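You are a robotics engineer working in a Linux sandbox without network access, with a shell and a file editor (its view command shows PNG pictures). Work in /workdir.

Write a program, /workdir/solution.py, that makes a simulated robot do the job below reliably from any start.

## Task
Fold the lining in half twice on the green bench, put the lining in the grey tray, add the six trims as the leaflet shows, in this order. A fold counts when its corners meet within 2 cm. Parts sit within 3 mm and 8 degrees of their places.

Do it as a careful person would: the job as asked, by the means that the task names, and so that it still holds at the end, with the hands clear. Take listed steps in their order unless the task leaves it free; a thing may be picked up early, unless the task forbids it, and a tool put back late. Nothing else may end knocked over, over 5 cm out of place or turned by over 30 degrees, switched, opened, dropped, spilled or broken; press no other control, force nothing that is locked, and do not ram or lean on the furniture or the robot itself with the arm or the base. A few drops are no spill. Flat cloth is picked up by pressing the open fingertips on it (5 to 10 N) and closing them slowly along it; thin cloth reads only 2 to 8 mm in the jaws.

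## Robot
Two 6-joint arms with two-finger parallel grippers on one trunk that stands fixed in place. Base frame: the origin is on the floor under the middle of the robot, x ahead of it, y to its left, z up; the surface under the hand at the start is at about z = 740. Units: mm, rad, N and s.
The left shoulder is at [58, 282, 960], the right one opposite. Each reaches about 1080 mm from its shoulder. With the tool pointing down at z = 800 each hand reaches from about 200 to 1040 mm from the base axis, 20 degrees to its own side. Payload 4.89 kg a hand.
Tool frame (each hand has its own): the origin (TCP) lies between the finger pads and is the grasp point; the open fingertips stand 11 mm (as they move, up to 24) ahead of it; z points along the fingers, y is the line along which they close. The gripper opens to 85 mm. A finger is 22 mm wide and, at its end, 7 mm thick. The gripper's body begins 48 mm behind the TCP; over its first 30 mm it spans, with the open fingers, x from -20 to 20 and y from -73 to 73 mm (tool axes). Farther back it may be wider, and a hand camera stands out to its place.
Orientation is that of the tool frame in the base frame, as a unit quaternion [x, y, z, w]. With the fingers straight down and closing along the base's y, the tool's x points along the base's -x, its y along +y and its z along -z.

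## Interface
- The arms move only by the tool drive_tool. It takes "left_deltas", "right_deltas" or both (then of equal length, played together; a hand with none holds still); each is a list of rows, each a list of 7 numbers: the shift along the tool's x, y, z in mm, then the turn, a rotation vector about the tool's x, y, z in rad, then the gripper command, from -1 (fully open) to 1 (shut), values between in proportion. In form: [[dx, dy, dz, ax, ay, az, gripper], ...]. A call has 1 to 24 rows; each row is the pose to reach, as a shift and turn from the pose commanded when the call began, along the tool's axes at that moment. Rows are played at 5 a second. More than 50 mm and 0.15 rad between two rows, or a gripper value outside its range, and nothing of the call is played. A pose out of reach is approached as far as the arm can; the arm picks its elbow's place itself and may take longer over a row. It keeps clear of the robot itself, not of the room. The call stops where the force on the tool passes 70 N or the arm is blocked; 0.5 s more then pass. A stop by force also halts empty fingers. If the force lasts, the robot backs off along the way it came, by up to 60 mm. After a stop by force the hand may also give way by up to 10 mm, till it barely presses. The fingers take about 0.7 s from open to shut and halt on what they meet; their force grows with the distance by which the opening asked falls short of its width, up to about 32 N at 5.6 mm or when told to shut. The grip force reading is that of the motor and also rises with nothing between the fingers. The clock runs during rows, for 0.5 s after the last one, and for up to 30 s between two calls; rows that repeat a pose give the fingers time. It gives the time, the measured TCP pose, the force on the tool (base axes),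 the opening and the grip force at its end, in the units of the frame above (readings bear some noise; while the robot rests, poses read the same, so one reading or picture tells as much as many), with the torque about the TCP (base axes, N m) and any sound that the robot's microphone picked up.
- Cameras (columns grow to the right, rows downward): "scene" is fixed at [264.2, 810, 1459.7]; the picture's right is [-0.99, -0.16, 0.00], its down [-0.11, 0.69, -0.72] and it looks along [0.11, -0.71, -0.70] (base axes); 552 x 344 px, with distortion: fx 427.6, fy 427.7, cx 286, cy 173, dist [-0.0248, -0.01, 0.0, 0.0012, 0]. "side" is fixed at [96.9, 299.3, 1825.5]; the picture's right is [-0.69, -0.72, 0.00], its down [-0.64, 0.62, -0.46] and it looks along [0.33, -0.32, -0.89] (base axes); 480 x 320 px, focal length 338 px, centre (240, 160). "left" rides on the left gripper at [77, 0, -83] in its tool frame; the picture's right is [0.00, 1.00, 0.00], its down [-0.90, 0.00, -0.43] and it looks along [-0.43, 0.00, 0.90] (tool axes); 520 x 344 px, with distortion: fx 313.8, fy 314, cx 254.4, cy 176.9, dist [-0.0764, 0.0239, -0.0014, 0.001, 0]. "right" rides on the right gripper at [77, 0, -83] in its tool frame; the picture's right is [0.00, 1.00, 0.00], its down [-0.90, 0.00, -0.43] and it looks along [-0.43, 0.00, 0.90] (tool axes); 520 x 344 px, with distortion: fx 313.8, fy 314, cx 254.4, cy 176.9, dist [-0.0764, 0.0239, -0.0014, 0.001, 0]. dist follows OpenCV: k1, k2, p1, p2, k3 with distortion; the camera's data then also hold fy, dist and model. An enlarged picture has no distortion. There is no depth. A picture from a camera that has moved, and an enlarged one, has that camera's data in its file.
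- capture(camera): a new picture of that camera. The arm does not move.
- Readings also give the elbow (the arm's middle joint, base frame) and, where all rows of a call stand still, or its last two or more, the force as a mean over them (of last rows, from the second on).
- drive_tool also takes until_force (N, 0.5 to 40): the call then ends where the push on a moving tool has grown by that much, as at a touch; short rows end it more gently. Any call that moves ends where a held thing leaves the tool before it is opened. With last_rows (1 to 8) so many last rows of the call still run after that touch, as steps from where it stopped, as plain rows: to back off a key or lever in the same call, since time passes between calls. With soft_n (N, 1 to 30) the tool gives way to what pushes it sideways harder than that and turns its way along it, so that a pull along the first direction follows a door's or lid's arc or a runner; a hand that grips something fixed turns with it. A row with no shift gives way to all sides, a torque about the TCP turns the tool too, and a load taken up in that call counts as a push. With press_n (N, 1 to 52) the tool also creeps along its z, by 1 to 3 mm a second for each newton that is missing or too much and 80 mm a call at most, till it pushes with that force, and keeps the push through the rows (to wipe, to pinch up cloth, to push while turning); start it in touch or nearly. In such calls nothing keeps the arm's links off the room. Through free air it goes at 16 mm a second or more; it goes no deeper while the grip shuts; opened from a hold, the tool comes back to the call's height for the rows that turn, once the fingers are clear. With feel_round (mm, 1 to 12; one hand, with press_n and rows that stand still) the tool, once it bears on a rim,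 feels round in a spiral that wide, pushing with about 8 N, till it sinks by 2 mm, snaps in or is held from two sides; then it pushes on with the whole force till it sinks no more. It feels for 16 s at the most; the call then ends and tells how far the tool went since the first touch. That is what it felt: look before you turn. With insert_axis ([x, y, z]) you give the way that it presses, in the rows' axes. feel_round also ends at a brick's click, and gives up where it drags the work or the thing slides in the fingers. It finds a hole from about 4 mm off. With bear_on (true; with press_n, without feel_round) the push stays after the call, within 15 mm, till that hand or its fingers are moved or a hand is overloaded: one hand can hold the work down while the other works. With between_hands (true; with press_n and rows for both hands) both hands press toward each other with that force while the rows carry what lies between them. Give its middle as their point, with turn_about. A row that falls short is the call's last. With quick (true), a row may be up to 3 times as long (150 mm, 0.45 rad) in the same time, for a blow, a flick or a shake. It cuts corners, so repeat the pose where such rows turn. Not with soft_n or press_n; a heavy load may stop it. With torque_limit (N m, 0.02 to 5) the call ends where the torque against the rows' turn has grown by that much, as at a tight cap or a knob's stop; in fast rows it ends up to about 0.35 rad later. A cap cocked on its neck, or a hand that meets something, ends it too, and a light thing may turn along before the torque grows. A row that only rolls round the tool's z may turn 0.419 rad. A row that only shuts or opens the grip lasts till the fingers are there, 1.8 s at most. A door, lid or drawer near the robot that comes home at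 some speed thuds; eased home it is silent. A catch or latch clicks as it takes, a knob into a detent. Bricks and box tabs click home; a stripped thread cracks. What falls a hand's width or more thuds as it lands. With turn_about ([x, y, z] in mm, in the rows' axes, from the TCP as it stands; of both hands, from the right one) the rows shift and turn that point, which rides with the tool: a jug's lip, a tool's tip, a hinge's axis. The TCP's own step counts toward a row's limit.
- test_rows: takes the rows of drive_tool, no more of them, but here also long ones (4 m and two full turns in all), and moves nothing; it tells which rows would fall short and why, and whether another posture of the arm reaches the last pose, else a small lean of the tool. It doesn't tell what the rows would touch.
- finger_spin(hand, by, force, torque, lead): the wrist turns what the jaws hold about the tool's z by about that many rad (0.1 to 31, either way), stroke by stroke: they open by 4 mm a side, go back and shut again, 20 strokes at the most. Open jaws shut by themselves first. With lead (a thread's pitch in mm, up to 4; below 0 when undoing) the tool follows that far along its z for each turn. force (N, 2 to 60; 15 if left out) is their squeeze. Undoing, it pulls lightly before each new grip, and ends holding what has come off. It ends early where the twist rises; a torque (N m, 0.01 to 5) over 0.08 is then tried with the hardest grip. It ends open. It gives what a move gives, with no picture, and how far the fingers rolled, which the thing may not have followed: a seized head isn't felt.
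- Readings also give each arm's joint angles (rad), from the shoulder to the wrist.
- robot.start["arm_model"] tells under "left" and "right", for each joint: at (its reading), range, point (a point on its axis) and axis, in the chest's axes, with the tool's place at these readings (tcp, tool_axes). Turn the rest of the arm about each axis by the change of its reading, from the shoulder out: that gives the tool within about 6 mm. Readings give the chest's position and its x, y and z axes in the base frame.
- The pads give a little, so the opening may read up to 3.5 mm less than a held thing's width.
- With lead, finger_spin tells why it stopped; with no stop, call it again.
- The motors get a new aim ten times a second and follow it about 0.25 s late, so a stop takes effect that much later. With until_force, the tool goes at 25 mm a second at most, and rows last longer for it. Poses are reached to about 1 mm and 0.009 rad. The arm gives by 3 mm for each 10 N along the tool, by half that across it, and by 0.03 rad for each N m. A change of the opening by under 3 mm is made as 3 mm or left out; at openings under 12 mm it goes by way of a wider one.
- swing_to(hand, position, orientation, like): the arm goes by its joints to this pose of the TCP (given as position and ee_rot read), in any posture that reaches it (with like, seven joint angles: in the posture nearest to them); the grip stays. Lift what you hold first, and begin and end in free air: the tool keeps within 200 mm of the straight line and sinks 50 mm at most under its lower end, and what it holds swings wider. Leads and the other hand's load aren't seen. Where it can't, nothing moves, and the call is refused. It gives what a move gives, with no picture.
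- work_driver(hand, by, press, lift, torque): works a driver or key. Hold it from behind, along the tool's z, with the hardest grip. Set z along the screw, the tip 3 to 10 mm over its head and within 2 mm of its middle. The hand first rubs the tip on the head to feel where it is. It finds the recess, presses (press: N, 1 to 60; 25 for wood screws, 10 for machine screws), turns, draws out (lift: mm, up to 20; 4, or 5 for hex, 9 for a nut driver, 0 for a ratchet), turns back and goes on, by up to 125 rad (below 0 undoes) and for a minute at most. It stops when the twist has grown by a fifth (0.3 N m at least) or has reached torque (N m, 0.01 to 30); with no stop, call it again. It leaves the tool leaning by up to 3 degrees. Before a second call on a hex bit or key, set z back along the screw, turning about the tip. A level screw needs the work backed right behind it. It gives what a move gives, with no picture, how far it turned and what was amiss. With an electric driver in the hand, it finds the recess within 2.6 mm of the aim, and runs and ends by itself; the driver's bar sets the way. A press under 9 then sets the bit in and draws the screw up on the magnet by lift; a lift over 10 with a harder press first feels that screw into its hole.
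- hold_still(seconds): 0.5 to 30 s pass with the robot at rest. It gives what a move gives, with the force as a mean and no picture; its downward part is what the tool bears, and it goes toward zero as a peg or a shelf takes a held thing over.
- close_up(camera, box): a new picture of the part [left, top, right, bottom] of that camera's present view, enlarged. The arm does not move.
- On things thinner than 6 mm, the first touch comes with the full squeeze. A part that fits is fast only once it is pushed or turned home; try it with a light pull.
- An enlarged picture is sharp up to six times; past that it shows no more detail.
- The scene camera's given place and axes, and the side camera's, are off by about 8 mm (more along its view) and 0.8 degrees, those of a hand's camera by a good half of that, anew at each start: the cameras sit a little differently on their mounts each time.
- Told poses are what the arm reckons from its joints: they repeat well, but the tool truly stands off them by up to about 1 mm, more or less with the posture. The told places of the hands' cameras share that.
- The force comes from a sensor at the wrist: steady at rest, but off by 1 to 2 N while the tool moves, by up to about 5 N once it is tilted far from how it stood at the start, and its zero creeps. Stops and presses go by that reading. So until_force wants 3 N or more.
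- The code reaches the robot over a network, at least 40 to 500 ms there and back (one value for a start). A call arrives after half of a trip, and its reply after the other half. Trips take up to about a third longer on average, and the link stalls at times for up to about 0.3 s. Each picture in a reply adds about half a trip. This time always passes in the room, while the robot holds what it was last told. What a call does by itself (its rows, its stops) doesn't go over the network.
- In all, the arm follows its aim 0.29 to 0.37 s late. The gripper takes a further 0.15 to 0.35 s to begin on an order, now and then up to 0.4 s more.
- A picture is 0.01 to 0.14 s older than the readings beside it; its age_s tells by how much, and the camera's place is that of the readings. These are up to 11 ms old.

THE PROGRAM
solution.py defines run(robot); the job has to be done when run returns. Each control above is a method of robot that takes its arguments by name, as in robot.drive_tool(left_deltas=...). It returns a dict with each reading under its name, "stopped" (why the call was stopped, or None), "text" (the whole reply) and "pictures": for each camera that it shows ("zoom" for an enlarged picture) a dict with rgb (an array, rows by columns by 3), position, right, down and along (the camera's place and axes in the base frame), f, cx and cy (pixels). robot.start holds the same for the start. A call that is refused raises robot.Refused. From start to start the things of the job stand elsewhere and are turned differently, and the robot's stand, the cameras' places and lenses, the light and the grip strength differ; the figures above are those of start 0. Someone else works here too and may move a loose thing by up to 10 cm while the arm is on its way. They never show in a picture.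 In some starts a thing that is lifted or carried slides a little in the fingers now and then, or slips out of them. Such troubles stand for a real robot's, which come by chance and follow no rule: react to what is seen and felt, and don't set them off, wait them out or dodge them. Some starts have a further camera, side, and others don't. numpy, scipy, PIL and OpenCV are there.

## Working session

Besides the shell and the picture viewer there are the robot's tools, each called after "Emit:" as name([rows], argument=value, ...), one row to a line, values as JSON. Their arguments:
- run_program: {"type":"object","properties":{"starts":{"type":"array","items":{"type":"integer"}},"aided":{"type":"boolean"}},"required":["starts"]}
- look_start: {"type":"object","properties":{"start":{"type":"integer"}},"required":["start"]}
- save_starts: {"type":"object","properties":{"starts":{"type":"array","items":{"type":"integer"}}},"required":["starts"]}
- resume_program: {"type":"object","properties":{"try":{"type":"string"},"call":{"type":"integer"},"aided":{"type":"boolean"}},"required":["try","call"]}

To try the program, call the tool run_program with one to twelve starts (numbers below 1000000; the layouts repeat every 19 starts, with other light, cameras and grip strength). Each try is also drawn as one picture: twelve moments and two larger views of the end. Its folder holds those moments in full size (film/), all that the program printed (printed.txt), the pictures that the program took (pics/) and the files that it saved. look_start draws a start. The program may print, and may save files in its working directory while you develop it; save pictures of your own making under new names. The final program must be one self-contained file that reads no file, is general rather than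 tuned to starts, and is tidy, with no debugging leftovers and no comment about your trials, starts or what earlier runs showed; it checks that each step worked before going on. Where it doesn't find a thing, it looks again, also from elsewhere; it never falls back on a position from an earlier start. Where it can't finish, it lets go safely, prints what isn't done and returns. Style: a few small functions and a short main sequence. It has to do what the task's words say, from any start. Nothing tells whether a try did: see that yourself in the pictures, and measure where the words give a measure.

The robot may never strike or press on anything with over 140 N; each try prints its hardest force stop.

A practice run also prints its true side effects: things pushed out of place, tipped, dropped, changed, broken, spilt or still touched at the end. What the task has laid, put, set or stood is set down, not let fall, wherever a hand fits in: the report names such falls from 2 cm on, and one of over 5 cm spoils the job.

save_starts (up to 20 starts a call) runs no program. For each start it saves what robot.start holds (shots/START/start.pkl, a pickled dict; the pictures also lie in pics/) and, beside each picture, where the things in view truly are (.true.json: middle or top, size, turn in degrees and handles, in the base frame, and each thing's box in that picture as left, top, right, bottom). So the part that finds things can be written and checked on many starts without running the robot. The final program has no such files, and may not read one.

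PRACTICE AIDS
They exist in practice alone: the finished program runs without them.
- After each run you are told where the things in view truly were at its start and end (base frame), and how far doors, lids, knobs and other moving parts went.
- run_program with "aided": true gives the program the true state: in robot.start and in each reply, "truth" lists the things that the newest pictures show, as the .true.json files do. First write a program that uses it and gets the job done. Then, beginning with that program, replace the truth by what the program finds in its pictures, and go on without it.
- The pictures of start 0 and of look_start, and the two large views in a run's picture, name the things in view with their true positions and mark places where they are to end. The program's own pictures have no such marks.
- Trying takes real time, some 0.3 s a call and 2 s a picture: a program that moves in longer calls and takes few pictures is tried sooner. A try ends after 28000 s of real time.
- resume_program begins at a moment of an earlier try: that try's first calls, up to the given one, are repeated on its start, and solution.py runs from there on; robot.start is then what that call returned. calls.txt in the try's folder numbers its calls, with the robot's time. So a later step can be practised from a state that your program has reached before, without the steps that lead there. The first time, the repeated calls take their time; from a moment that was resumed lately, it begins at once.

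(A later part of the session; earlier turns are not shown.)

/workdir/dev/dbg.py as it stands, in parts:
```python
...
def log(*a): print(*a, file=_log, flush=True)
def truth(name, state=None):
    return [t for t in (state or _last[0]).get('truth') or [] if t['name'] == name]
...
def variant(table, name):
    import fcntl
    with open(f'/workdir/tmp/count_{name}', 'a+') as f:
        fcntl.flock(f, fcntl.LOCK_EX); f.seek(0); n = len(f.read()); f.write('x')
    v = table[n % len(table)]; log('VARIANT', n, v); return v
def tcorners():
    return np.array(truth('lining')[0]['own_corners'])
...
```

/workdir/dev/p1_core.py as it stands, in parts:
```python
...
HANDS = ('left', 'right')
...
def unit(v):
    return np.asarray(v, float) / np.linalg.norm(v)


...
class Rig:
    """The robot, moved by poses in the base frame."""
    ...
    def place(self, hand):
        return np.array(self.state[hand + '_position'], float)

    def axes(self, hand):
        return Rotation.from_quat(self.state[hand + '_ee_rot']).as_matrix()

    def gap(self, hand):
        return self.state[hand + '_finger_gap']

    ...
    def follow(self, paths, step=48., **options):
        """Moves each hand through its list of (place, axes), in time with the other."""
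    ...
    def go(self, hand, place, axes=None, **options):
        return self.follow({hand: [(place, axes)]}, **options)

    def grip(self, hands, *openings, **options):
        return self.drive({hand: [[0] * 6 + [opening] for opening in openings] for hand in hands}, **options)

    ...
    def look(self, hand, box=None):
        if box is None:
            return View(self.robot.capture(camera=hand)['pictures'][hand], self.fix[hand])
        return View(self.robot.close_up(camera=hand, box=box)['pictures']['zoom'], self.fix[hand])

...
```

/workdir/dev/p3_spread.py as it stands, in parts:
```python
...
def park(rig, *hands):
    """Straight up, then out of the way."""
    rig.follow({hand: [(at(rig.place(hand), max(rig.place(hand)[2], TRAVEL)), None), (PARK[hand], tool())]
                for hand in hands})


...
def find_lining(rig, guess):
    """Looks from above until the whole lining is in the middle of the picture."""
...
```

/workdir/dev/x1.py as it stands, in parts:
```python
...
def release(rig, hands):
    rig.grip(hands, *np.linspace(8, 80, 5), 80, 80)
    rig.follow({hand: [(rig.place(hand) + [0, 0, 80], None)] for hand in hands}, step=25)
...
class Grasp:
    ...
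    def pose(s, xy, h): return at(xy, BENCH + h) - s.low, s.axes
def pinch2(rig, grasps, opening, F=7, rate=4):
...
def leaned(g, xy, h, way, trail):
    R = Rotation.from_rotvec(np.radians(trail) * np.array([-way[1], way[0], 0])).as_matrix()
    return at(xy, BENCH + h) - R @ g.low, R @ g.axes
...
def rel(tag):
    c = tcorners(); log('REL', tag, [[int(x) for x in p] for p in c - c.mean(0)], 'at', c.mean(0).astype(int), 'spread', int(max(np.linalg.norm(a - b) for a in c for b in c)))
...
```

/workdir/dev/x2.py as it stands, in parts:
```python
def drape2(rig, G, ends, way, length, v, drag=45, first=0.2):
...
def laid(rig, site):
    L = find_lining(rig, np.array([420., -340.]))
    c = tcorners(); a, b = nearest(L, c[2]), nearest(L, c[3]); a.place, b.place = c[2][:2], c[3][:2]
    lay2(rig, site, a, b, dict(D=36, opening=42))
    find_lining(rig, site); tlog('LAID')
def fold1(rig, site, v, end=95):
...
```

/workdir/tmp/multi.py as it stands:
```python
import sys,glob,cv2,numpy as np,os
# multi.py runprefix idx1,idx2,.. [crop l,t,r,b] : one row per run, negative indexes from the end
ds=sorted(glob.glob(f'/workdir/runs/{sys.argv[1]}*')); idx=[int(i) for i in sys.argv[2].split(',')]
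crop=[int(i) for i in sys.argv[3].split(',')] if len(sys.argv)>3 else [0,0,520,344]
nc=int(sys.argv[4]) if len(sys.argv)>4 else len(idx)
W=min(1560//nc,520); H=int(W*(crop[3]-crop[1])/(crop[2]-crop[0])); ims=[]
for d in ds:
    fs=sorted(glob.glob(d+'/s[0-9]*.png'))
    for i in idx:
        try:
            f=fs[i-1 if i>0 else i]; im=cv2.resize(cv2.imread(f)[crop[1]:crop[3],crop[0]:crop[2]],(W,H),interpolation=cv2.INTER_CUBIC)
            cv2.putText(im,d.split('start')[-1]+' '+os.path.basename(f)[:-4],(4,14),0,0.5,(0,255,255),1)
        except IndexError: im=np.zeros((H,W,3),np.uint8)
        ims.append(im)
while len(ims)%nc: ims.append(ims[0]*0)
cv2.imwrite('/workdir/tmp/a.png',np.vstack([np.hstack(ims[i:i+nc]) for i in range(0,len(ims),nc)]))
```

View /workdir/tmp/a.png

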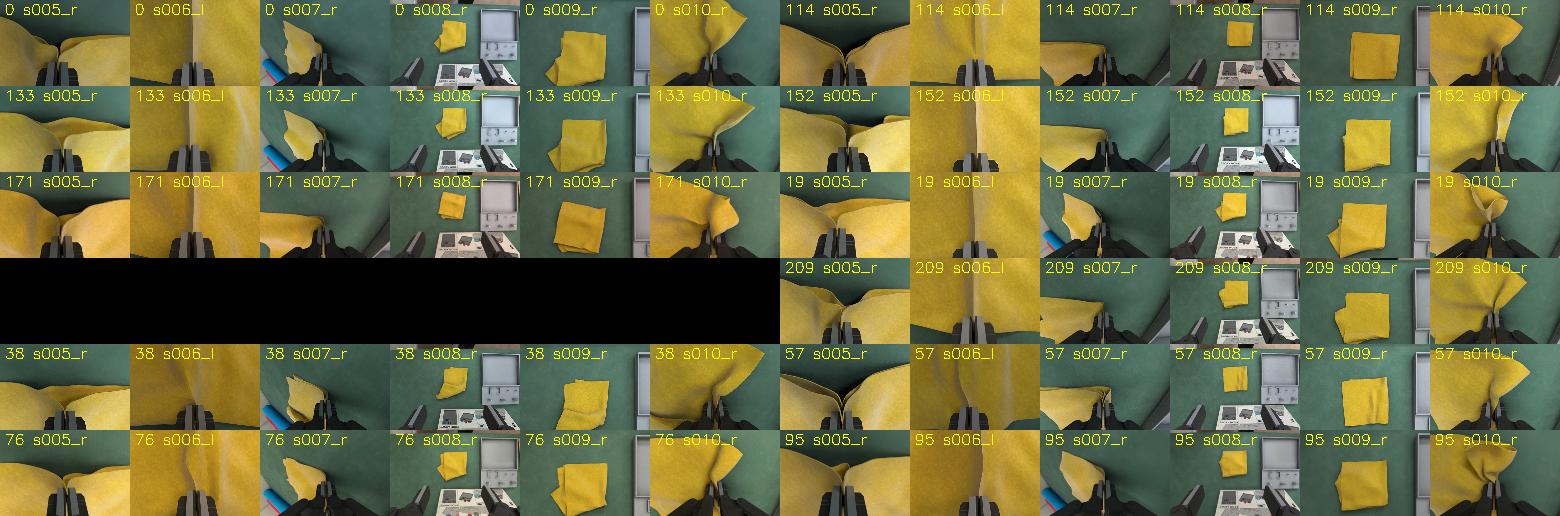

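```bash
cd /workdir
cat > dev/e18.py <<'E'

TABLE = [dict(F=F, op=op, e=e, trail=t, sweep=s) for (F, op, e), (t, s) in zip([(F, op, e) for F in (10, 16) for op in (47, 52, 57) for e in (18, 27)], [(0, 7), (30, 0), (30, 0), (0, 7)] * 3)]
def lens():
    c = tcorners(); return np.array([np.linalg.norm(c[0] - c[1]), np.linalg.norm(c[2] - c[3])])
def run(robot):
    v = variant(TABLE, 'e18')
    rig = Rig(robot); park(rig, *HANDS)
    site = np.array([415., -164.])
    laid(rig, site); L = fold1(rig, site, dict(trail=35, sweep=0), end=75)
    c = tcorners()[:, :2]; l, r = (c[1] + c[2]) / 2, (c[0] + c[3]) / 2
    across = unit(l - r); way = np.array([across[1], -across[0]]); m = (l + r) / 2
    m = m + way * max(((c[2] + c[3]) / 2 - m) @ way, ((c[0] + c[1]) / 2 - m) @ way)
    o = L.outline[np.abs((L.outline - m) @ across) < 15]; far = ((o - m) @ way).max()
    G = {'right': Grasp(m + way * v['e'], across, -way * 15), 'left': Grasp(m + way * (far - 14), across, way * 20)}
    rig.follow({h: [g.pose(g.xy, 300)] for h, g in G.items()})
    l0 = lens()
    for attempt in range(3):
        ok = pinch2(rig, G, v['op'] if attempt == 0 else 36, v['F']); gaps = rig.gap('left'), rig.gap('right')
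        rig.look('right', [130, 90, 390, 262]); l1 = lens()
        rig.follow({h: [g.pose(g.xy, 40)] for h, g in G.items()}, step=15)
        rig.look('right', [130, 90, 390, 262]); l2 = lens()
        log('REL try', attempt, 'gaps', gaps, 'shut', (l0 - l1).astype(int), 'up', (l0 - l2).astype(int))
        if ok and l2[1] - l2[0] < 16: break
        rig.follow({h: [g.pose(g.xy, 6)] for h, g in G.items()}, step=15)
        rig.grip(G, 10, 20, 30, 36, 36)
    else: return
    drape2(rig, G, {h: g.xy + across * 90 - way * 10 for h, g in G.items()}, across, 135, v, drag=60, first=.3)
    L = find_lining(rig, site + [0, 30]); rel('FOLD2'); log('REL top', truth('lining')[0]['top_z']); rig.look('right', [150, 20, 370, 200])
    spine = L.outline[np.abs((L.outline - L.centre) @ way) < 15]; spine = spine[(spine - L.centre) @ across > 0].mean(0)
    sp = 46; opening = sp + 8
    g = Grasp(spine - across * (sp - opening / 2), -across, shift=1)
    if not pinch2(rig, {'right': g}, opening, 10): release(rig, ['right']); return
    rig.look('right'); rel('PINCHED')
    p = rig.place('right')[:2]
    rig.follow({'right': [g.pose(p + [-5, 15], 30), g.pose([365, 25], 55), g.pose([360, 120], 55), g.pose([360, 190], 40), leaned(g, [360, 235], 20, np.array([0, 1.]), 25)]}, step=12)
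    rig.look('right'); rel('DRAGGED')
    rig.grip(['right'], 8, 14, 20, 20, 20); rig.go('right', rig.place('right') - rig.axes('right')[:, 2] * 100, step=15)
    L = find_lining(rig, np.array([360., 170.])); rel('TRAY'); rig.look('right', [150, 20, 370, 200])
E
dev/mk x1 x2 e18
```

```text
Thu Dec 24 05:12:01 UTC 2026
```

Emit:
run_program(starts=[0,19,38,57,76,95,114,133,152,171,190,209], aided=true)

```text
start 0: the program ran to its end; ended at 203 s after 89 calls; force stops 0; side effects: none; picture: runs/023_start0/film.png
truly, at the start (base frame, mm): lining middle [407.0, -355.0, 753.0], its own corners [[380.0, -401.0, 741.0], [317.0, -346.0, 741.0], [361.0, -203.0, 741.0], [522.0, -417.0, 741.0]], 38% lying open; green bench top [620.0, 125.0, 740.0], turned 90.0 degrees; grey tray top [360.0, 170.0, 746.0], turned -90.0 degrees; small webbing roll middle [540.0, 433.0, 761.0], turned -9.0 degrees; small thread cone middle [466.0, 446.0, 788.0], turned -84.0 degrees; zip tape roll middle [418.0, 368.0, 764.0], turned -84.0 degrees; wound bobbin middle [406.0, 421.0, 755.0], turned 35.0 degrees; wound bobbin middle [357.0, 361.0, 755.0], turned -50.0 degrees; strap buckle middle [247.0, 392.0, 755.0], turned 75.0 degrees; tray leaflet middle [690.0, -10.0, 873.0], turned -90.0 degrees; grey tray middle [420.0, 170.0, 774.0], turned -90.0 degrees; trims board middle [400.0, 401.0, 747.0], turned -84.0 degrees; roll of pouch cloth middle [854.0, -400.0, 782.0], turned -180.0 degrees
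truly, at the end (base frame, mm): lining middle [355.0, 185.0, 750.0], its own corners [[282.0, 105.0, 749.0], [288.0, 123.0, 747.0], [292.0, 106.0, 747.0], [283.0, 104.0, 748.0]], 26% lying open; green bench top [620.0, 125.0, 740.0], turned 90.0 degrees; grey tray top [360.0, 170.0, 746.0], turned -90.0 degrees; small webbing roll middle [540.0, 433.0, 761.0], turned -9.0 degrees; small thread cone middle [466.0, 446.0, 788.0], turned -84.0 degrees; zip tape roll middle [418.0, 368.0, 764.0], turned -84.0 degrees; wound bobbin middle [406.0, 421.0, 755.0], turned 35.0 degrees; wound bobbin middle [357.0, 361.0, 755.0], turned -50.0 degrees; strap buckle middle [247.0, 392.0, 755.0], turned 75.0 degrees; trims board middle [400.0, 401.0, 747.0], turned -84.0 degrees; grey tray middle [420.0, 170.0, 774.0], turned -90.0 degrees; tray leaflet middle [690.0, -10.0, 873.0], turned -90.0 degrees

start 19: the program ran to its end; ended at 192 s after 80 calls; force stops 0; side effects: none; picture: runs/023_start19/film.png
truly, at the start (base frame, mm): lining middle [407.0, -355.0, 753.0], its own corners [[380.0, -401.0, 741.0], [317.0, -346.0, 741.0], [362.0, -203.0, 741.0], [522.0, -416.0, 741.0]], 38% lying open; green bench top [620.0, 125.0, 740.0], turned 90.0 degrees; grey tray top [360.0, 170.0, 746.0], turned -90.0 degrees; small webbing roll middle [540.0, 433.0, 761.0], turned -9.0 degrees; small thread cone middle [465.0, 446.0, 788.0], turned -84.0 degrees; zip tape roll middle [418.0, 368.0, 764.0], turned -84.0 degrees; wound bobbin middle [406.0, 421.0, 755.0], turned 35.0 degrees; wound bobbin middle [357.0, 361.0, 755.0], turned -50.0 degrees; strap buckle middle [247.0, 392.0, 755.0], turned 75.0 degrees; tray leaflet middle [690.0, -10.0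, 873.0], turned -90.0 degrees; trims board middle [399.0, 401.0, 747.0], turned -84.0 degrees; grey tray middle [420.0, 170.0, 774.0], turned -90.0 degrees; roll of pouch cloth middle [854.0, -400.0, 782.0], turned -180.0 degrees
truly, at the end (base frame, mm): lining middle [365.0, 193.0, 750.0], its own corners [[287.0, 123.0, 747.0], [300.0, 119.0, 747.0], [303.0, 111.0, 747.0], [306.0, 107.0, 750.0]], 26% lying open; green bench top [620.0, 125.0, 740.0], turned 90.0 degrees; grey tray top [360.0, 170.0, 746.0], turned -90.0 degrees; small webbing roll middle [540.0, 433.0, 761.0], turned -9.0 degrees; small thread cone middle [465.0, 446.0, 788.0], turned -84.0 degrees; zip tape roll middle [418.0, 368.0, 764.0], turned -84.0 degrees; wound bobbin middle [406.0, 421.0, 755.0], turned 35.0 degrees; wound bobbin middle [357.0, 361.0, 755.0], turned -50.0 degrees; strap buckle middle [247.0, 392.0, 755.0], turned 75.0 degrees; trims board middle [399.0, 401.0, 747.0], turned -84.0 degrees; grey tray middle [420.0, 170.0, 774.0], turned -90.0 degrees; tray leaflet middle [690.0, -10.0, 873.0], turned -90.0 degrees

start 38: the program crashed; ended at 197 s after 100 calls; force stops 0; side effects: none; picture: runs/023_start38/film.png
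truly, at the start (base frame, mm): lining middle [407.0, -355.0, 753.0], its own corners [[380.0, -401.0, 741.0], [317.0, -346.0, 741.0], [361.0, -203.0, 741.0], [522.0, -417.0, 741.0]], 38% lying open; green bench top [620.0, 125.0, 740.0], turned 90.0 degrees; grey tray top [360.0, 170.0, 746.0], turned -90.0 degrees; small webbing roll middle [540.0, 433.0, 761.0], turned -9.0 degrees; small thread cone middle [466.0, 446.0, 788.0], turned -84.0 degrees; zip tape roll middle [418.0, 368.0, 764.0], turned -84.0 degrees; wound bobbin middle [406.0, 421.0, 755.0], turned 35.0 degrees; wound bobbin middle [357.0, 361.0, 755.0], turned -50.0 degrees; strap buckle middle [247.0, 392.0, 755.0], turned 75.0 degrees; grey tray middle [420.0, 170.0, 774.0], turned -90.0 degrees; tray leaflet middle [690.0, -10.0, 873.0], turned -90.0 degrees; trims board middle [400.0, 401.0, 747.0], turned -84.0 degrees
truly, at the end (base frame, mm): lining middle [358.0, 183.0, 750.0], its own corners [[300.0, 110.0, 749.0], [306.0, 85.0, 747.0], [310.0, 90.0, 748.0], [315.0, 93.0, 750.0]], 25% lying open; green bench top [620.0, 125.0, 740.0], turned 90.0 degrees; grey tray top [360.0, 170.0, 746.0], turned -90.0 degrees; small webbing roll middle [540.0, 433.0, 761.0], turned -9.0 degrees; small thread cone middle [466.0, 446.0, 788.0], turned -84.0 degrees; zip tape roll middle [418.0, 368.0, 764.0], turned -84.0 degrees; wound bobbin middle [406.0, 421.0, 755.0], turned 35.0 degrees; wound bobbin middle [357.0, 361.0, 755.0], turned -50.0 degrees; strap buckle middle [247.0, 392.0, 755.0], turned 75.0 degrees; trims board middle [400.0, 401.0, 747.0], turned -84.0 degrees; grey tray middle [420.0, 170.0, 774.0], turned -90.0 degrees; tray leaflet middle [690.0, -10.0, 873.0], turned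 -90.0 degrees
Traceback (most recent call last):
  File "solution.py", line 799, in run
    L = find_lining(rig, np.array([360., 170.])); rel('TRAY'); rig.look('right', [150, 20, 370, 200])
  File "solution.py", line 383, in find_lining
    raise Failed('the lining was not found')
<run_path>.Failed: the lining was not found

start 57: the program ran to its end; ended at 175 s after 80 calls; force stops 0; side effects: none; picture: runs/023_start57/film.png
truly, at the start (base frame, mm): lining middle [407.0, -355.0, 753.0], its own corners [[380.0, -401.0, 741.0], [317.0, -346.0, 741.0], [361.0, -203.0, 741.0], [522.0, -417.0, 741.0]], 38% lying open; green bench top [620.0, 125.0, 740.0], turned 90.0 degrees; grey tray top [360.0, 170.0, 746.0], turned -90.0 degrees; small webbing roll middle [540.0, 433.0, 761.0], turned -9.0 degrees; small thread cone middle [466.0, 446.0, 788.0], turned -84.0 degrees; zip tape roll middle [418.0, 368.0, 764.0], turned -84.0 degrees; wound bobbin middle [406.0, 421.0, 755.0], turned 35.0 degrees; wound bobbin middle [357.0, 361.0, 755.0], turned -50.0 degrees; strap buckle middle [247.0, 392.0, 755.0], turned 75.0 degrees; grey tray middle [420.0, 170.0, 774.0], turned -90.0 degrees; tray leaflet middle [690.0, -10.0, 873.0], turned -90.0 degrees; trims board middle [400.0, 401.0, 747.0], turned -84.0 degrees; roll of pouch cloth middle [854.0, -400.0, 782.0], turned -180.0 degrees
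truly, at the end (base frame, mm): lining middle [360.0, 186.0, 750.0], its own corners [[276.0, 130.0, 748.0], [287.0, 114.0, 747.0], [287.0, 111.0, 747.0], [291.0, 106.0, 750.0]], 26% lying open; green bench top [620.0, 125.0, 740.0], turned 90.0 degrees; grey tray top [360.0, 170.0, 746.0], turned -90.0 degrees; small webbing roll middle [540.0, 433.0, 761.0], turned -9.0 degrees; small thread cone middle [466.0, 446.0, 788.0], turned -84.0 degrees; zip tape roll middle [418.0, 368.0, 764.0], turned -84.0 degrees; wound bobbin middle [406.0, 421.0, 755.0], turned 35.0 degrees; wound bobbin middle [357.0, 361.0, 755.0], turned -50.0 degrees; strap buckle middle [247.0, 392.0, 755.0], turned 75.0 degrees; trims board middle [400.0, 401.0, 747.0], turned -84.0 degrees; grey tray middle [420.0, 170.0, 774.0], turned -90.0 degrees; tray leaflet middle [690.0, -10.0, 873.0], turned -90.0 degrees

start 76: the program ran to its end; ended at 193 s after 70 calls; force stops 2, the hardest at 91 N; side effects: lining is still touched; picture: runs/023_start76/film.png
truly, at the start (base frame, mm): lining middle [407.0, -355.0, 753.0], its own corners [[380.0, -401.0, 741.0], [317.0, -346.0, 741.0], [361.0, -203.0, 741.0], [522.0, -417.0, 741.0]], 38% lying open; green bench top [620.0, 125.0, 740.0], turned 90.0 degrees; grey tray top [360.0, 170.0, 746.0], turned -90.0 degrees; small webbing roll middle [540.0, 433.0, 761.0], turned -9.0 degrees; small thread cone middle [466.0, 446.0, 788.0], turned -84.0 degrees; zip tape roll middle [418.0, 368.0, 764.0], turned -84.0 degrees; wound bobbin middle [406.0, 421.0, 755.0], turned 35.0 degrees; wound bobbin middle [357.0, 361.0, 755.0], turned -50.0 degrees; strap buckle middle [247.0, 392.0, 755.0], turned 75.0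 degrees; tray leaflet middle [690.0, -10.0, 873.0], turned -90.0 degrees; grey tray middle [420.0, 170.0, 774.0], turned -90.0 degrees; trims board middle [400.0, 401.0, 747.0], turned -84.0 degrees; roll of pouch cloth middle [854.0, -400.0, 782.0], turned -180.0 degrees
truly, at the end (base frame, mm): lining middle [435.0, -172.0, 745.0], its own corners [[319.0, -263.0, 741.0], [365.0, -56.0, 743.0], [363.0, -62.0, 744.0], [418.0, -324.0, 751.0]], 42% lying open; green bench top [620.0, 125.0, 740.0], turned 90.0 degrees; grey tray top [360.0, 170.0, 746.0], turned -90.0 degrees; small webbing roll middle [540.0, 433.0, 761.0], turned -9.0 degrees; small thread cone middle [466.0, 446.0, 788.0], turned -84.0 degrees; zip tape roll middle [418.0, 368.0, 764.0], turned -84.0 degrees; wound bobbin middle [406.0, 421.0, 755.0], turned 35.0 degrees; wound bobbin middle [357.0, 361.0, 755.0], turned -50.0 degrees; strap buckle middle [247.0, 392.0, 755.0], turned 75.0 degrees; tray leaflet middle [690.0, -10.0, 873.0], turned -90.0 degrees; grey tray middle [420.0, 170.0, 774.0], turned -90.0 degrees

start 95: the program ran to its end; ended at 228 s after 89 calls; force stops 0; side effects: none; picture: runs/023_start95/film.png
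truly, at the start (base frame, mm): lining middle [407.0, -355.0, 753.0], its own corners [[380.0, -401.0, 741.0], [317.0, -346.0, 741.0], [361.0, -203.0, 741.0], [522.0, -417.0, 741.0]], 38% lying open; green bench top [620.0, 125.0, 740.0], turned 90.0 degrees; grey tray top [360.0, 170.0, 746.0], turned -90.0 degrees; small webbing roll middle [540.0, 433.0, 761.0], turned -9.0 degrees; small thread cone middle [466.0, 446.0, 788.0], turned -84.0 degrees; zip tape roll middle [418.0, 368.0, 764.0], turned -84.0 degrees; wound bobbin middle [406.0, 421.0, 755.0], turned 35.0 degrees; wound bobbin middle [357.0, 361.0, 755.0], turned -50.0 degrees; strap buckle middle [247.0, 392.0, 755.0], turned 75.0 degrees; tray leaflet middle [690.0, -10.0, 873.0], turned -90.0 degrees; grey tray middle [420.0, 170.0, 774.0], turned -90.0 degrees; trims board middle [400.0, 401.0, 747.0], turned -84.0 degrees
truly, at the end (base frame, mm): lining middle [366.0, 184.0, 750.0], its own corners [[294.0, 127.0, 749.0], [279.0, 120.0, 747.0], [285.0, 102.0, 747.0], [305.0, 109.0, 750.0]], 27% lying open; green bench top [620.0, 125.0, 740.0], turned 90.0 degrees; grey tray top [360.0, 170.0, 746.0], turned -90.0 degrees; small webbing roll middle [540.0, 433.0, 761.0], turned -9.0 degrees; small thread cone middle [466.0, 446.0, 788.0], turned -84.0 degrees; zip tape roll middle [418.0, 368.0, 764.0], turned -84.0 degrees; wound bobbin middle [406.0, 421.0, 755.0], turned 35.0 degrees; wound bobbin middle [357.0, 361.0, 755.0], turned -50.0 degrees; strap buckle middle [247.0, 392.0, 755.0], turned 75.0 degrees; trims board middle [400.0, 401.0, 747.0], turned -84.0 degrees; grey tray middle [420.0, 170.0, 774.0], turned -90.0 degrees; tray leaflet middle [690.0, -10.0, 873.0], turned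 -90.0 degrees

start 114: the program ran to its end; ended at 196 s after 80 calls; force stops 0; side effects: none; picture: runs/023_start114/film.png
truly, at the start (base frame, mm): lining middle [407.0, -355.0, 753.0], its own corners [[380.0, -401.0, 741.0], [317.0, -346.0, 741.0], [361.0, -203.0, 741.0], [522.0, -417.0, 741.0]], 38% lying open; green bench top [620.0, 125.0, 740.0], turned 90.0 degrees; grey tray top [360.0, 170.0, 746.0], turned -90.0 degrees; small webbing roll middle [540.0, 433.0, 761.0], turned -9.0 degrees; small thread cone middle [466.0, 446.0, 788.0], turned -84.0 degrees; zip tape roll middle [418.0, 368.0, 764.0], turned -84.0 degrees; wound bobbin middle [406.0, 421.0, 755.0], turned 35.0 degrees; wound bobbin middle [357.0, 361.0, 755.0], turned -50.0 degrees; strap buckle middle [247.0, 392.0, 755.0], turned 75.0 degrees; tray leaflet middle [690.0, -10.0, 873.0], turned -90.0 degrees; grey tray middle [420.0, 170.0, 774.0], turned -90.0 degrees; trims board middle [400.0, 401.0, 747.0], turned -84.0 degrees; roll of pouch cloth middle [854.0, -400.0, 782.0], turned -180.0 degrees
truly, at the end (base frame, mm): lining middle [360.0, 185.0, 751.0], its own corners [[273.0, 136.0, 749.0], [270.0, 128.0, 747.0], [270.0, 123.0, 747.0], [300.0, 110.0, 752.0]], 25% lying open; green bench top [620.0, 125.0, 740.0], turned 90.0 degrees; grey tray top [360.0, 170.0, 746.0], turned -90.0 degrees; small webbing roll middle [540.0, 433.0, 761.0], turned -9.0 degrees; small thread cone middle [466.0, 446.0, 788.0], turned -84.0 degrees; zip tape roll middle [418.0, 368.0, 764.0], turned -84.0 degrees; wound bobbin middle [406.0, 421.0, 755.0], turned 35.0 degrees; wound bobbin middle [357.0, 361.0, 755.0], turned -50.0 degrees; strap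 buckle middle [247.0, 392.0, 755.0], turned 75.0 degrees; trims board middle [400.0, 401.0, 747.0], turned -84.0 degrees; grey tray middle [420.0, 170.0, 774.0], turned -90.0 degrees; tray leaflet middle [690.0, -10.0, 873.0], turned -90.0 degrees

start 133: the program ran to its end; ended at 191 s after 80 calls; force stops 0; side effects: none; picture: runs/023_start133/film.png
truly, at the start (base frame, mm): lining middle [407.0, -355.0, 753.0], its own corners [[380.0, -401.0, 741.0], [317.0, -346.0, 741.0], [361.0, -203.0, 741.0], [522.0, -417.0, 741.0]], 38% lying open; green bench top [620.0, 125.0, 740.0], turned 90.0 degrees; grey tray top [360.0, 170.0, 746.0], turned -90.0 degrees; small webbing roll middle [540.0, 433.0, 761.0], turned -9.0 degrees; small thread cone middle [466.0, 446.0, 788.0], turned -84.0 degrees; zip tape roll middle [418.0, 368.0, 764.0], turned -84.0 degrees; wound bobbin middle [406.0, 421.0, 755.0], turned 35.0 degrees; wound bobbin middle [357.0, 361.0, 755.0], turned -50.0 degrees; strap buckle middle [247.0, 392.0, 755.0], turned 75.0 degrees; tray leaflet middle [690.0, -10.0, 873.0], turned -90.0 degrees; grey tray middle [420.0, 170.0, 774.0], turned -90.0 degrees; trims board middle [400.0, 401.0, 747.0], turned -84.0 degrees
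truly, at the end (base frame, mm): lining middle [360.0, 174.0, 750.0], its own corners [[269.0, 138.0, 747.0], [287.0, 94.0, 747.0], [286.0, 95.0, 747.0], [308.0, 88.0, 754.0]], 27% lying open; green bench top [620.0, 125.0, 740.0], turned 90.0 degrees; grey tray top [360.0, 170.0, 746.0], turned -90.0 degrees; small webbing roll middle [540.0, 433.0, 761.0], turned -9.0 degrees; small thread cone middle [466.0, 446.0, 788.0], turned -84.0 degrees; zip tape roll middle [418.0, 368.0, 764.0], turned -84.0 degrees; wound bobbin middle [406.0, 421.0, 755.0], turned 35.0 degrees; wound bobbin middle [357.0, 361.0, 755.0], turned -50.0 degrees; strap buckle middle [247.0, 392.0, 755.0], turned 75.0 degrees; trims board middle [400.0, 401.0, 747.0], turned -84.0 degrees; grey tray middle [420.0, 170.0, 774.0], turned -90.0 degrees; tray leaflet middle [690.0, -10.0, 873.0], turned -90.0 degrees

start 152: the program ran to its end; ended at 182 s after 80 calls; force stops 0; side effects: none; picture: runs/023_start152/film.png
truly, at the start (base frame, mm): lining middle [407.0, -355.0, 753.0], its own corners [[380.0, -401.0, 741.0], [317.0, -346.0, 741.0], [361.0, -203.0, 741.0], [522.0, -417.0, 741.0]], 38% lying open; green bench top [620.0, 125.0, 740.0], turned 90.0 degrees; grey tray top [360.0, 170.0, 746.0], turned -90.0 degrees; small webbing roll middle [540.0, 433.0, 761.0], turned -9.0 degrees; small thread cone middle [466.0, 446.0, 788.0], turned -84.0 degrees; zip tape roll middle [418.0, 368.0, 764.0], turned -84.0 degrees; wound bobbin middle [406.0, 421.0, 755.0], turned 35.0 degrees; wound bobbin middle [357.0, 361.0, 755.0], turned -50.0 degrees; strap buckle middle [247.0, 392.0, 755.0], turned 75.0 degrees; tray leaflet middle [690.0, -10.0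, 873.0], turned -90.0 degrees; trims board middle [400.0, 401.0, 747.0], turned -84.0 degrees; grey tray middle [420.0, 170.0, 774.0], turned -90.0 degrees
truly, at the end (base frame, mm): lining middle [365.0, 180.0, 750.0], its own corners [[316.0, 107.0, 750.0], [294.0, 95.0, 747.0], [299.0, 88.0, 747.0], [324.0, 91.0, 749.0]], 27% lying open; green bench top [620.0, 125.0, 740.0], turned 90.0 degrees; grey tray top [360.0, 170.0, 746.0], turned -90.0 degrees; small webbing roll middle [540.0, 433.0, 761.0], turned -9.0 degrees; small thread cone middle [466.0, 446.0, 788.0], turned -84.0 degrees; zip tape roll middle [418.0, 368.0, 764.0], turned -84.0 degrees; wound bobbin middle [406.0, 421.0, 755.0], turned 35.0 degrees; wound bobbin middle [357.0, 361.0, 755.0], turned -50.0 degrees; strap buckle middle [247.0, 392.0, 755.0], turned 75.0 degrees; trims board middle [400.0, 401.0, 747.0], turned -84.0 degrees; grey tray middle [420.0, 170.0, 774.0], turned -90.0 degrees; tray leaflet middle [690.0, -10.0, 873.0], turned -90.0 degrees

start 171: the program ran to its end; ended at 209 s after 89 calls; force stops 0; side effects: none; picture: runs/023_start171/film.png
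truly, at the start (base frame, mm): lining middle [407.0, -355.0, 753.0], its own corners [[380.0, -401.0, 741.0], [317.0, -346.0, 741.0], [361.0, -203.0, 741.0], [522.0, -417.0, 741.0]], 38% lying open; green bench top [620.0, 125.0, 740.0], turned 90.0 degrees; grey tray top [360.0, 170.0, 746.0], turned -90.0 degrees; small webbing roll middle [540.0, 433.0, 761.0], turned -9.0 degrees; small thread cone middle [466.0, 446.0, 788.0], turned -84.0 degrees; zip tape roll middle [418.0, 368.0, 764.0], turned -84.0 degrees; wound bobbin middle [406.0, 421.0, 755.0], turned 35.0 degrees; wound bobbin middle [357.0, 361.0, 755.0], turned -50.0 degrees; strap buckle middle [247.0, 392.0, 755.0], turned 75.0 degrees; tray leaflet middle [690.0, -10.0, 873.0], turned -90.0 degrees; trims board middle [400.0, 401.0, 747.0], turned -84.0 degrees; grey tray middle [420.0, 170.0, 774.0], turned -90.0 degrees
truly, at the end (base frame, mm): lining middle [360.0, 173.0, 750.0], its own corners [[283.0, 128.0, 747.0], [284.0, 91.0, 747.0], [295.0, 71.0, 747.0], [339.0, 79.0, 757.0]], 30% lying open; green bench top [620.0, 125.0, 740.0], turned 90.0 degrees; grey tray top [360.0, 170.0, 746.0], turned -90.0 degrees; small webbing roll middle [540.0, 433.0, 761.0], turned -9.0 degrees; small thread cone middle [466.0, 446.0, 788.0], turned -84.0 degrees; zip tape roll middle [418.0, 368.0, 764.0], turned -84.0 degrees; wound bobbin middle [406.0, 421.0, 755.0], turned 35.0 degrees; wound bobbin middle [357.0, 361.0, 755.0], turned -50.0 degrees; strap buckle middle [247.0, 392.0, 755.0], turned 75.0 degrees; trims board middle [400.0, 401.0, 747.0], turned -84.0 degrees; grey tray middle [420.0, 170.0, 774.0], turned -90.0 degrees; tray leaflet middle [690.0, -10.0, 873.0], turned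 -90.0 degrees

start 190: the program ran to its end; ended at 183 s after 80 calls; force stops 0; side effects: none; picture: runs/023_start190/film.png
truly, at the start (base frame, mm): lining middle [407.0, -355.0, 753.0], its own corners [[380.0, -401.0, 741.0], [317.0, -346.0, 741.0], [362.0, -203.0, 741.0], [522.0, -416.0, 741.0]], 38% lying open; green bench top [620.0, 125.0, 740.0], turned 90.0 degrees; grey tray top [360.0, 170.0, 746.0], turned -90.0 degrees; small webbing roll middle [540.0, 433.0, 761.0], turned -9.0 degrees; small thread cone middle [465.0, 446.0, 788.0], turned -84.0 degrees; zip tape roll middle [418.0, 368.0, 764.0], turned -84.0 degrees; wound bobbin middle [406.0, 421.0, 755.0], turned 35.0 degrees; wound bobbin middle [357.0, 361.0, 755.0], turned -50.0 degrees; strap buckle middle [247.0, 392.0, 755.0], turned 75.0 degrees; roll of pouch cloth middle [854.0, -400.0, 782.0], turned -180.0 degrees; grey tray middle [420.0, 170.0, 774.0], turned -90.0 degrees; tray leaflet middle [690.0, -10.0, 873.0], turned -90.0 degrees; trims board middle [399.0, 401.0, 747.0], turned -84.0 degrees; roll of pouch cloth middle [969.0, -410.0, 790.0], turned -180.0 degrees
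truly, at the end (base frame, mm): lining middle [366.0, 140.0, 750.0], its own corners [[276.0, 85.0, 747.0], [283.0, 79.0, 747.0], [367.0, 42.0, 779.0], [363.0, 51.0, 789.0]], 30% lying open; green bench top [620.0, 125.0, 740.0], turned 90.0 degrees; grey tray top [360.0, 170.0, 746.0], turned -90.0 degrees; small webbing roll middle [540.0, 433.0, 761.0], turned -9.0 degrees; small thread cone middle [465.0, 446.0, 788.0], turned -84.0 degrees; zip tape roll middle [418.0, 368.0, 764.0], turned -84.0 degrees; wound bobbin middle [406.0, 421.0, 755.0], turned 35.0 degrees; wound bobbin middle [357.0, 361.0, 755.0], turned -50.0 degrees; strap buckle middle [247.0, 392.0, 755.0], turned 75.0 degrees; trims board middle [399.0, 401.0, 747.0], turned -84.0 degrees; grey tray middle [420.0, 170.0, 774.0], turned -90.0 degrees; tray leaflet middle [690.0, -10.0, 873.0], turned -90.0 degrees

start 209: the program ran to its end; ended at 192 s after 80 calls; force stops 0; side effects: none; picture: runs/023_start209/film.png
truly, at the start (base frame, mm): lining middle [407.0, -355.0, 753.0], its own corners [[380.0, -401.0, 741.0], [317.0, -346.0, 741.0], [361.0, -203.0, 741.0], [522.0, -417.0, 741.0]], 38% lying open; green bench top [620.0, 125.0, 740.0], turned 90.0 degrees; grey tray top [360.0, 170.0, 746.0], turned -90.0 degrees; small webbing roll middle [540.0, 433.0, 761.0], turned -9.0 degrees; small thread cone middle [466.0, 446.0, 788.0], turned -84.0 degrees; zip tape roll middle [418.0, 368.0, 764.0], turned -84.0 degrees; wound bobbin middle [406.0, 421.0, 755.0], turned 35.0 degrees; wound bobbin middle [357.0, 361.0, 755.0], turned -50.0 degrees; strap buckle middle [247.0, 392.0, 755.0], turned 75.0 degrees; tray leaflet middle [690.0, -10.0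, 873.0], turned -90.0 degrees; grey tray middle [420.0, 170.0, 774.0], turned -90.0 degrees; trims board middle [400.0, 401.0, 747.0], turned -84.0 degrees; roll of pouch cloth middle [854.0, -400.0, 782.0], turned -180.0 degrees
truly, at the end (base frame, mm): lining middle [352.0, 180.0, 749.0], its own corners [[287.0, 121.0, 751.0], [266.0, 105.0, 747.0], [270.0, 100.0, 747.0], [297.0, 101.0, 751.0]], 27% lying open; green bench top [620.0, 125.0, 740.0], turned 90.0 degrees; grey tray top [360.0, 170.0, 746.0], turned -90.0 degrees; small webbing roll middle [540.0, 433.0, 761.0], turned -9.0 degrees; small thread cone middle [466.0, 446.0, 788.0], turned -84.0 degrees; zip tape roll middle [418.0, 368.0, 764.0], turned -84.0 degrees; wound bobbin middle [406.0, 421.0, 755.0], turned 35.0 degrees; wound bobbin middle [357.0, 361.0, 755.0], turned -50.0 degrees; strap buckle middle [247.0, 392.0, 755.0], turned 75.0 degrees; trims board middle [400.0, 401.0, 747.0], turned -84.0 degrees; grey tray middle [420.0, 170.0, 774.0], turned -90.0 degrees; tray leaflet middle [690.0, -10.0, 873.0], turned -90.0 degrees
```

```bash
cd /workdir; tmp/lg 023 'REL F|REL T|REL t' 130 | grep -v 'held thing' | sed 's/at \[.*\] spread/s/; s/REL //; s/, /,/g'; python3 tmp/multi.py 023 5,6,-2 0,0,520,344 9
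```

```text
== 023_start0
VARIANT 4 {'F': 10,'op': 57,'e': 18,'trail': 0,'sweep': 7}
F1 bottom-top [ 0. 8. -1.] [23. 2. 9.] top 759.0
try 0 gaps (11.1,10.8) shut [36 38] up [51 41]
try 1 gaps (4.1,2.7) shut [72 67] up [100 92]
FOLD2 [[-2,-8,0],[-4,20,0],[7,-2,0],[-1,-10,0]] s 30
top 763.0
 !call 85 drive_tool [] stopped=None ['right hand out of reach,approached as far as the arm can: row 1 (row 1: the arm would meet
 !call 86 drive_tool [] stopped=None ['right hand out of reach,approached as far as the arm can: row 1 (row 1: the arm would meet
TRAY [[-4,-4,1],[1,13,0],[5,-3,0],[-3,-5,0]] s 19
== 023_start114
VARIANT 10 {'F': 16,'op': 57,'e': 18,'trail': 30,'sweep': 0}
F1 bottom-top [ 2. 4. -1.] [-1. 4. 0.] top 749.0
try 0 gaps (9.6,3.7) shut [68 58] up [83 70]
FOLD2 [[-2,2,0],[-11,15,-1],[-7,-4,-1],[20,-13,2]] s 42
top 765.0
 !call 76 drive_tool [] stopped=None ['right hand out of reach,approached as far as the arm can: row 1 (row 1: the arm would meet
 !call 77 drive_tool [] stopped=None ['right hand out of reach,approached as far as the arm can: row 1 (row 1: the arm would meet
TRAY [[-5,11,0],[-8,3,-1],[-8,-1,-1],[21,-14,3]] s 37
== 023_start133
VARIANT 1 {'F': 10,'op': 47,'e': 27,'trail': 30,'sweep': 0}
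F1 bottom-top [ 3. 6. -1.] [-1. 3. 0.] top 746.0
try 0 gaps (6.5,3.2) shut [35 34] up [67 65]
FOLD2 [[5,0,1],[-7,4,-1],[-10,2,-1],[13,-7,1]] s 26
top 762.0
 !call 76 drive_tool [] stopped=None ['right hand out of reach,approached as far as the arm can: row 1 (row 1: the arm would meet
 !call 77 drive_tool [] stopped=None ['right hand out of reach,approached as far as the arm can: row 1 (row 1: the arm would meet
TRAY [[-18,34,-1],[0,-9,-1],[-1,-8,-1],[20,-15,5]] s 63
== 023_start152
VARIANT 5 {'F': 10,'op': 57,'e': 27,'trail': 30,'sweep': 0}
F1 bottom-top [ 2. 5. -1.] [-1. 4. 0.] top 746.0
try 0 gaps (7.5,2.4) shut [51 42] up [76 68]
FOLD2 [[9,-1,1],[-12,12,0],[-9,-3,0],[11,-8,0]] s 31
top 768.0
 !call 76 drive_tool [] stopped=None ['right hand out of reach,approached as far as the arm can: row 1 (row 1: the arm would meet
 !call 77 drive_tool [] stopped=None ['right hand out of reach,approached as far as the arm can: row 1 (row 1: the arm would meet
TRAY [[7,11,1],[-14,0,-1],[-9,-7,-1],[15,-4,0]] s 30
== 023_start171
VARIANT 8 {'F': 16,'op': 52,'e': 18,'trail': 0,'sweep': 7}
F1 bottom-top [ 2. 5. -1.] [ 0. 3. -1.] top 746.0
try 0 gaps (6.5,1.9) shut [55 39] up [62 46]
try 1 gaps (2.7,1.9) shut [52 43] up [61 51]
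FOLD2 [[-17,13,-4],[-31,10,-5],[0,-3,-5],[49,-20,15]] s 88
top 762.0
 !call 85 drive_tool [] stopped=None ['right hand out of reach,approached as far as the arm can: row 1 (row 1: the arm would meet
 !call 86 drive_tool [] stopped=None ['right hand out of reach,approached as far as the arm can: row 1 (row 1: the arm would meet
TRAY [[-17,35,-2],[-16,-1,-2],[-5,-21,-2],[38,-13,7]] s 75
== 023_start19
VARIANT 2 {'F': 10,'op': 52,'e': 18,'trail': 30,'sweep': 0}
F1 bottom-top [ 2. 5. -1.] [ 0. 3. -1.] top 747.0
try 0 gaps (2.7,3.6) shut [40 39] up [56 57]
FOLD2 [[-9,0,0],[0,10,0],[4,-1,0],[4,-8,0]] s 19
top 767.0
 !call 76 drive_tool [] stopped=None ['right hand out of reach,approached as far as the arm can: row 1 (row 1: the arm would meet
 !call 77 drive_tool [] stopped=None ['right hand out of reach,approached as far as the arm can: row 1 (row 1: the arm would meet
TRAY [[-12,8,0],[1,4,0],[4,-4,0],[7,-8,2]] s 25
== 023_start190
VARIANT 9 {'F': 16,'op': 52,'e': 27,'trail': 30,'sweep': 0}
F1 bottom-top [ 1. 5. -1.] [28. 1. 4.] top 759.0
try 0 gaps (3.2,10.5) shut [36 38] up [48 43]
FOLD2 [[-33,-7,-1],[-37,31,0],[27,18,-1],[42,-42,3]] s 109
top 766.0
 !call 76 drive_tool [] stopped=None ['right hand out of reach,approached as far as the arm can: row 1 (row 1: the arm would meet
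 !call 77 drive_tool [] stopped=None ['right hand out of reach,approached as far as the arm can: row 1 (row 1: the arm would meet
TRAY [[-46,20,-18],[-39,14,-18],[44,-22,13],[40,-13,23]] s 105
== 023_start209
VARIANT 6 {'F': 16,'op': 47,'e': 18,'trail': 30,'sweep': 0}
F1 bottom-top [ 3. 5. -1.] [ 0. 4. -1.] top 750.0
try 0 gaps (6.4,4.0) shut [37 36] up [56 53]
FOLD2 [[16,-7,2],[-20,19,-1],[-11,-2,-1],[15,-10,0]] s 46
top 760.0
 !call 76 drive_tool [] stopped=None ['right hand out of reach,approached as far as the arm can: row 1 (row 1: the arm would meet
 !call 77 drive_tool [] stopped=None ['right hand out of reach,approached as far as the arm can: row 1 (row 1: the arm would meet
TRAY [[7,14,2],[-14,-1,-2],[-10,-6,-2],[17,-5,2]] s 31
== 023_start38
VARIANT 0 {'F': 10,'op': 47,'e': 18,'trail': 0,'sweep': 7}
F1 bottom-top [ 3. 4. -1.] [-1. 4. -1.] top 746.0
try 0 gaps (6.7,3.7) shut [35 32] up [55 52]
FOLD2 [[-1,3,1],[-2,6,-1],[0,-5,-1],[2,-4,0]] s 11
top 767.0
 !call 76 drive_tool [] stopped=None ['right hand out of reach,approached as far as the arm can: row 1 (row 1: the arm would meet
 !call 77 drive_tool [] stopped=None ['right hand out of reach,approached as far as the arm can: row 1 (row 1: the arm would meet
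 !call 80 drive_tool [] stopped=None ['right hand out of reach,approached as far as the arm can: row 1 (row 1: the arm would meet
 !call 83 drive_tool [] stopped=None ['right hand out of reach,approached as far as the arm can: row 1 (row 1: the arm would meet
 !call 86 drive_tool [] stopped=None ['right hand out of reach,approached as far as the arm can: row 1 (row 1: the arm would meet
 !call 89 drive_tool [] stopped=None ['right hand out of reach,approached as far as the arm can: row 1 (row 1: the arm would meet
 !call 92 drive_tool [] stopped=None ['right hand out of reach,approached as far as the arm can: row 1 (row 1: the arm would meet
 !call 95 drive_tool [] stopped=None ['right hand out of reach,approached as far as the arm can: row 1 (row 1: the arm would meet
 !call 98 drive_tool [] stopped=None ['right hand out of reach,approached as far as the arm can: row 1 (row 1: the arm would meet
== 023_start57
VARIANT 7 {'F': 16,'op': 47,'e': 27,'trail': 0,'sweep': 7}
F1 bottom-top [ 2. 5. -1.] [-1. 3. 0.] top 747.0
try 0 gaps (2.3,5.5) shut [32 30] up [54 52]
FOLD2 [[-9,12,0],[2,4,0],[1,-6,0],[4,-11,1]] s 27
top 764.0
 !call 76 drive_tool [] stopped=None ['right hand out of reach,approached as far as the arm can: row 1 (row 1: the arm would meet
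 !call 77 drive_tool [] stopped=None ['right hand out of reach,approached as far as the arm can: row 1 (row 1: the arm would meet
TRAY [[-9,14,0],[1,-1,-1],[1,-4,-1],[5,-9,2]] s 28
== 023_start76
VARIANT 3 {'F': 10,'op': 52,'e': 27,'trail': 0,'sweep': 7}
F1 bottom-top [ 3. -8. -1.] [59. -4. 8.] top 758.0
try 0 gaps (10.9,2.4) shut [42 3] up [58 7]
 !call 53 drive_tool [] stopped=stopped in row 3 (left hand): the force on the tool passed its limit at 91 []
try 1 gaps (1.5,2.0) shut [46 1] up [46 3]
 !call 67 drive_tool [] stopped=stopped in row 3 (left hand): the force on the tool passed its limit at 79 []
try 2 gaps (3.2,5.6) shut [89 30] up [124 63]
== 023_start95
VARIANT 11 {'F': 16,'op': 57,'e': 27,'trail': 0,'sweep': 7}
F1 bottom-top [2. 6. 0.] [-1. 3. -1.] top 746.0
try 0 gaps (3.6,2.9) shut [61 52] up [79 65]
try 1 gaps (3.1,7.6) shut [99 93] up [122 115]
FOLD2 [[5,0,2],[-11,12,-1],[-6,-5,-1],[12,-7,1]] s 31
top 767.0
 !call 85 drive_tool [] stopped=None ['right hand out of reach,approached as far as the arm can: row 1 (row 1: the arm would meet
 !call 86 drive_tool [] stopped=None ['right hand out of reach,approached as far as the arm can: row 1 (row 1: the arm would meet
TRAY [[3,12,0],[-11,5,-1],[-5,-12,-1],[14,-5,1]] s 28
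```

View /workdir/tmp/a.png

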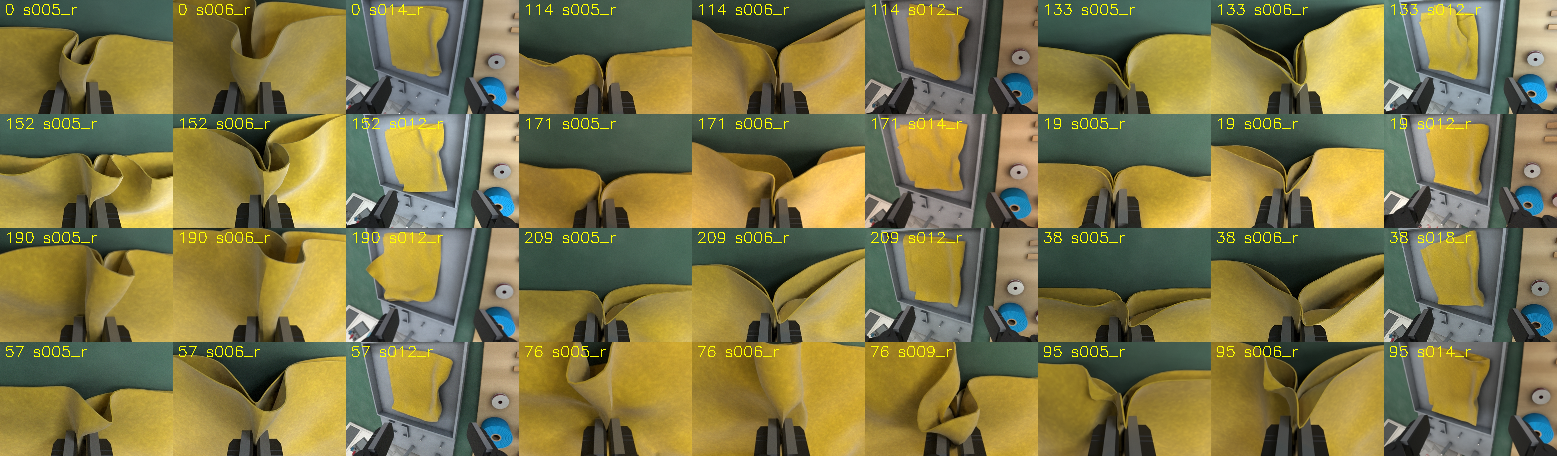

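```bash
cd /workdir; grep -H LAID runs/023*/log.txt | cut -c10-150 | sed 's/log.txt:LAID//'; python3 - <<'E'
import cv2,numpy as np
ims=[]
for s in (0,190,76,38):
    r=[]
    for f,c in (('s002_r',(110,0,400,260)),('s003_r',(0,0,520,344)),('s004_r',(110,0,400,260))):
        im=cv2.imread(f'/workdir/runs/023_start{s}/{f}.png')[c[1]:c[3],c[0]:c[2]]; r.append(cv2.resize(im,(380,300),interpolation=cv2.INTER_CUBIC))
    ims.append(np.vstack(r))
cv2.imwrite('/workdir/tmp/a.png',np.hstack(ims))
E
```

```text
start0/ [[248, -324, 741], [250, -18, 741], [558, -9, 741], [551, -323, 744]] sides [303, 306, 308, 314] open 0.98 top 754.0 {}
start114/ [[248, -321, 741], [248, -16, 741], [553, -8, 741], [552, -320, 743]] sides [304, 305, 305, 312] open 0.96 top 753.0 {}
start133/ [[249, -323, 741], [249, -18, 741], [554, -10, 741], [553, -322, 742]] sides [304, 305, 305, 312] open 0.97 top 751.0 {
start152/ [[249, -321, 741], [250, -16, 741], [554, -8, 741], [554, -319, 743]] sides [305, 305, 304, 311] open 0.97 top 753.0 {}
start171/ [[245, -322, 741], [245, -18, 741], [552, -9, 741], [542, -320, 744]] sides [297, 304, 307, 311] open 0.97 top 758.0 {}
start19/ [[247, -322, 741], [247, -16, 741], [553, -9, 741], [552, -321, 743]] sides [305, 306, 306, 312] open 0.97 top 752.0 {}
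start190/ [[247, -322, 741], [248, -17, 741], [554, -10, 741], [552, -322, 743]] sides [305, 305, 306, 312] open 0.97 top 753.0 {
start209/ [[246, -320, 741], [248, -15, 741], [554, -9, 741], [550, -321, 743]] sides [304, 305, 306, 312] open 0.97 top 752.0 {}
start38/ [[248, -321, 741], [247, -16, 741], [550, -8, 741], [551, -318, 744]] sides [303, 305, 303, 310] open 0.97 top 754.0 {}
start57/ [[249, -323, 741], [247, -19, 741], [551, -8, 741], [553, -320, 743]] sides [304, 304, 304, 312] open 0.97 top 753.0 {}
start76/ [[263, -307, 741], [247, -16, 741], [552, -6, 741], [551, -319, 742]] sides [288, 291, 305, 313] open 0.96 top 759.0 {}
start95/ [[250, -324, 741], [248, -19, 741], [553, -7, 741], [555, -320, 743]] sides [305, 305, 305, 313] open 0.98 top 753.0 {}
```

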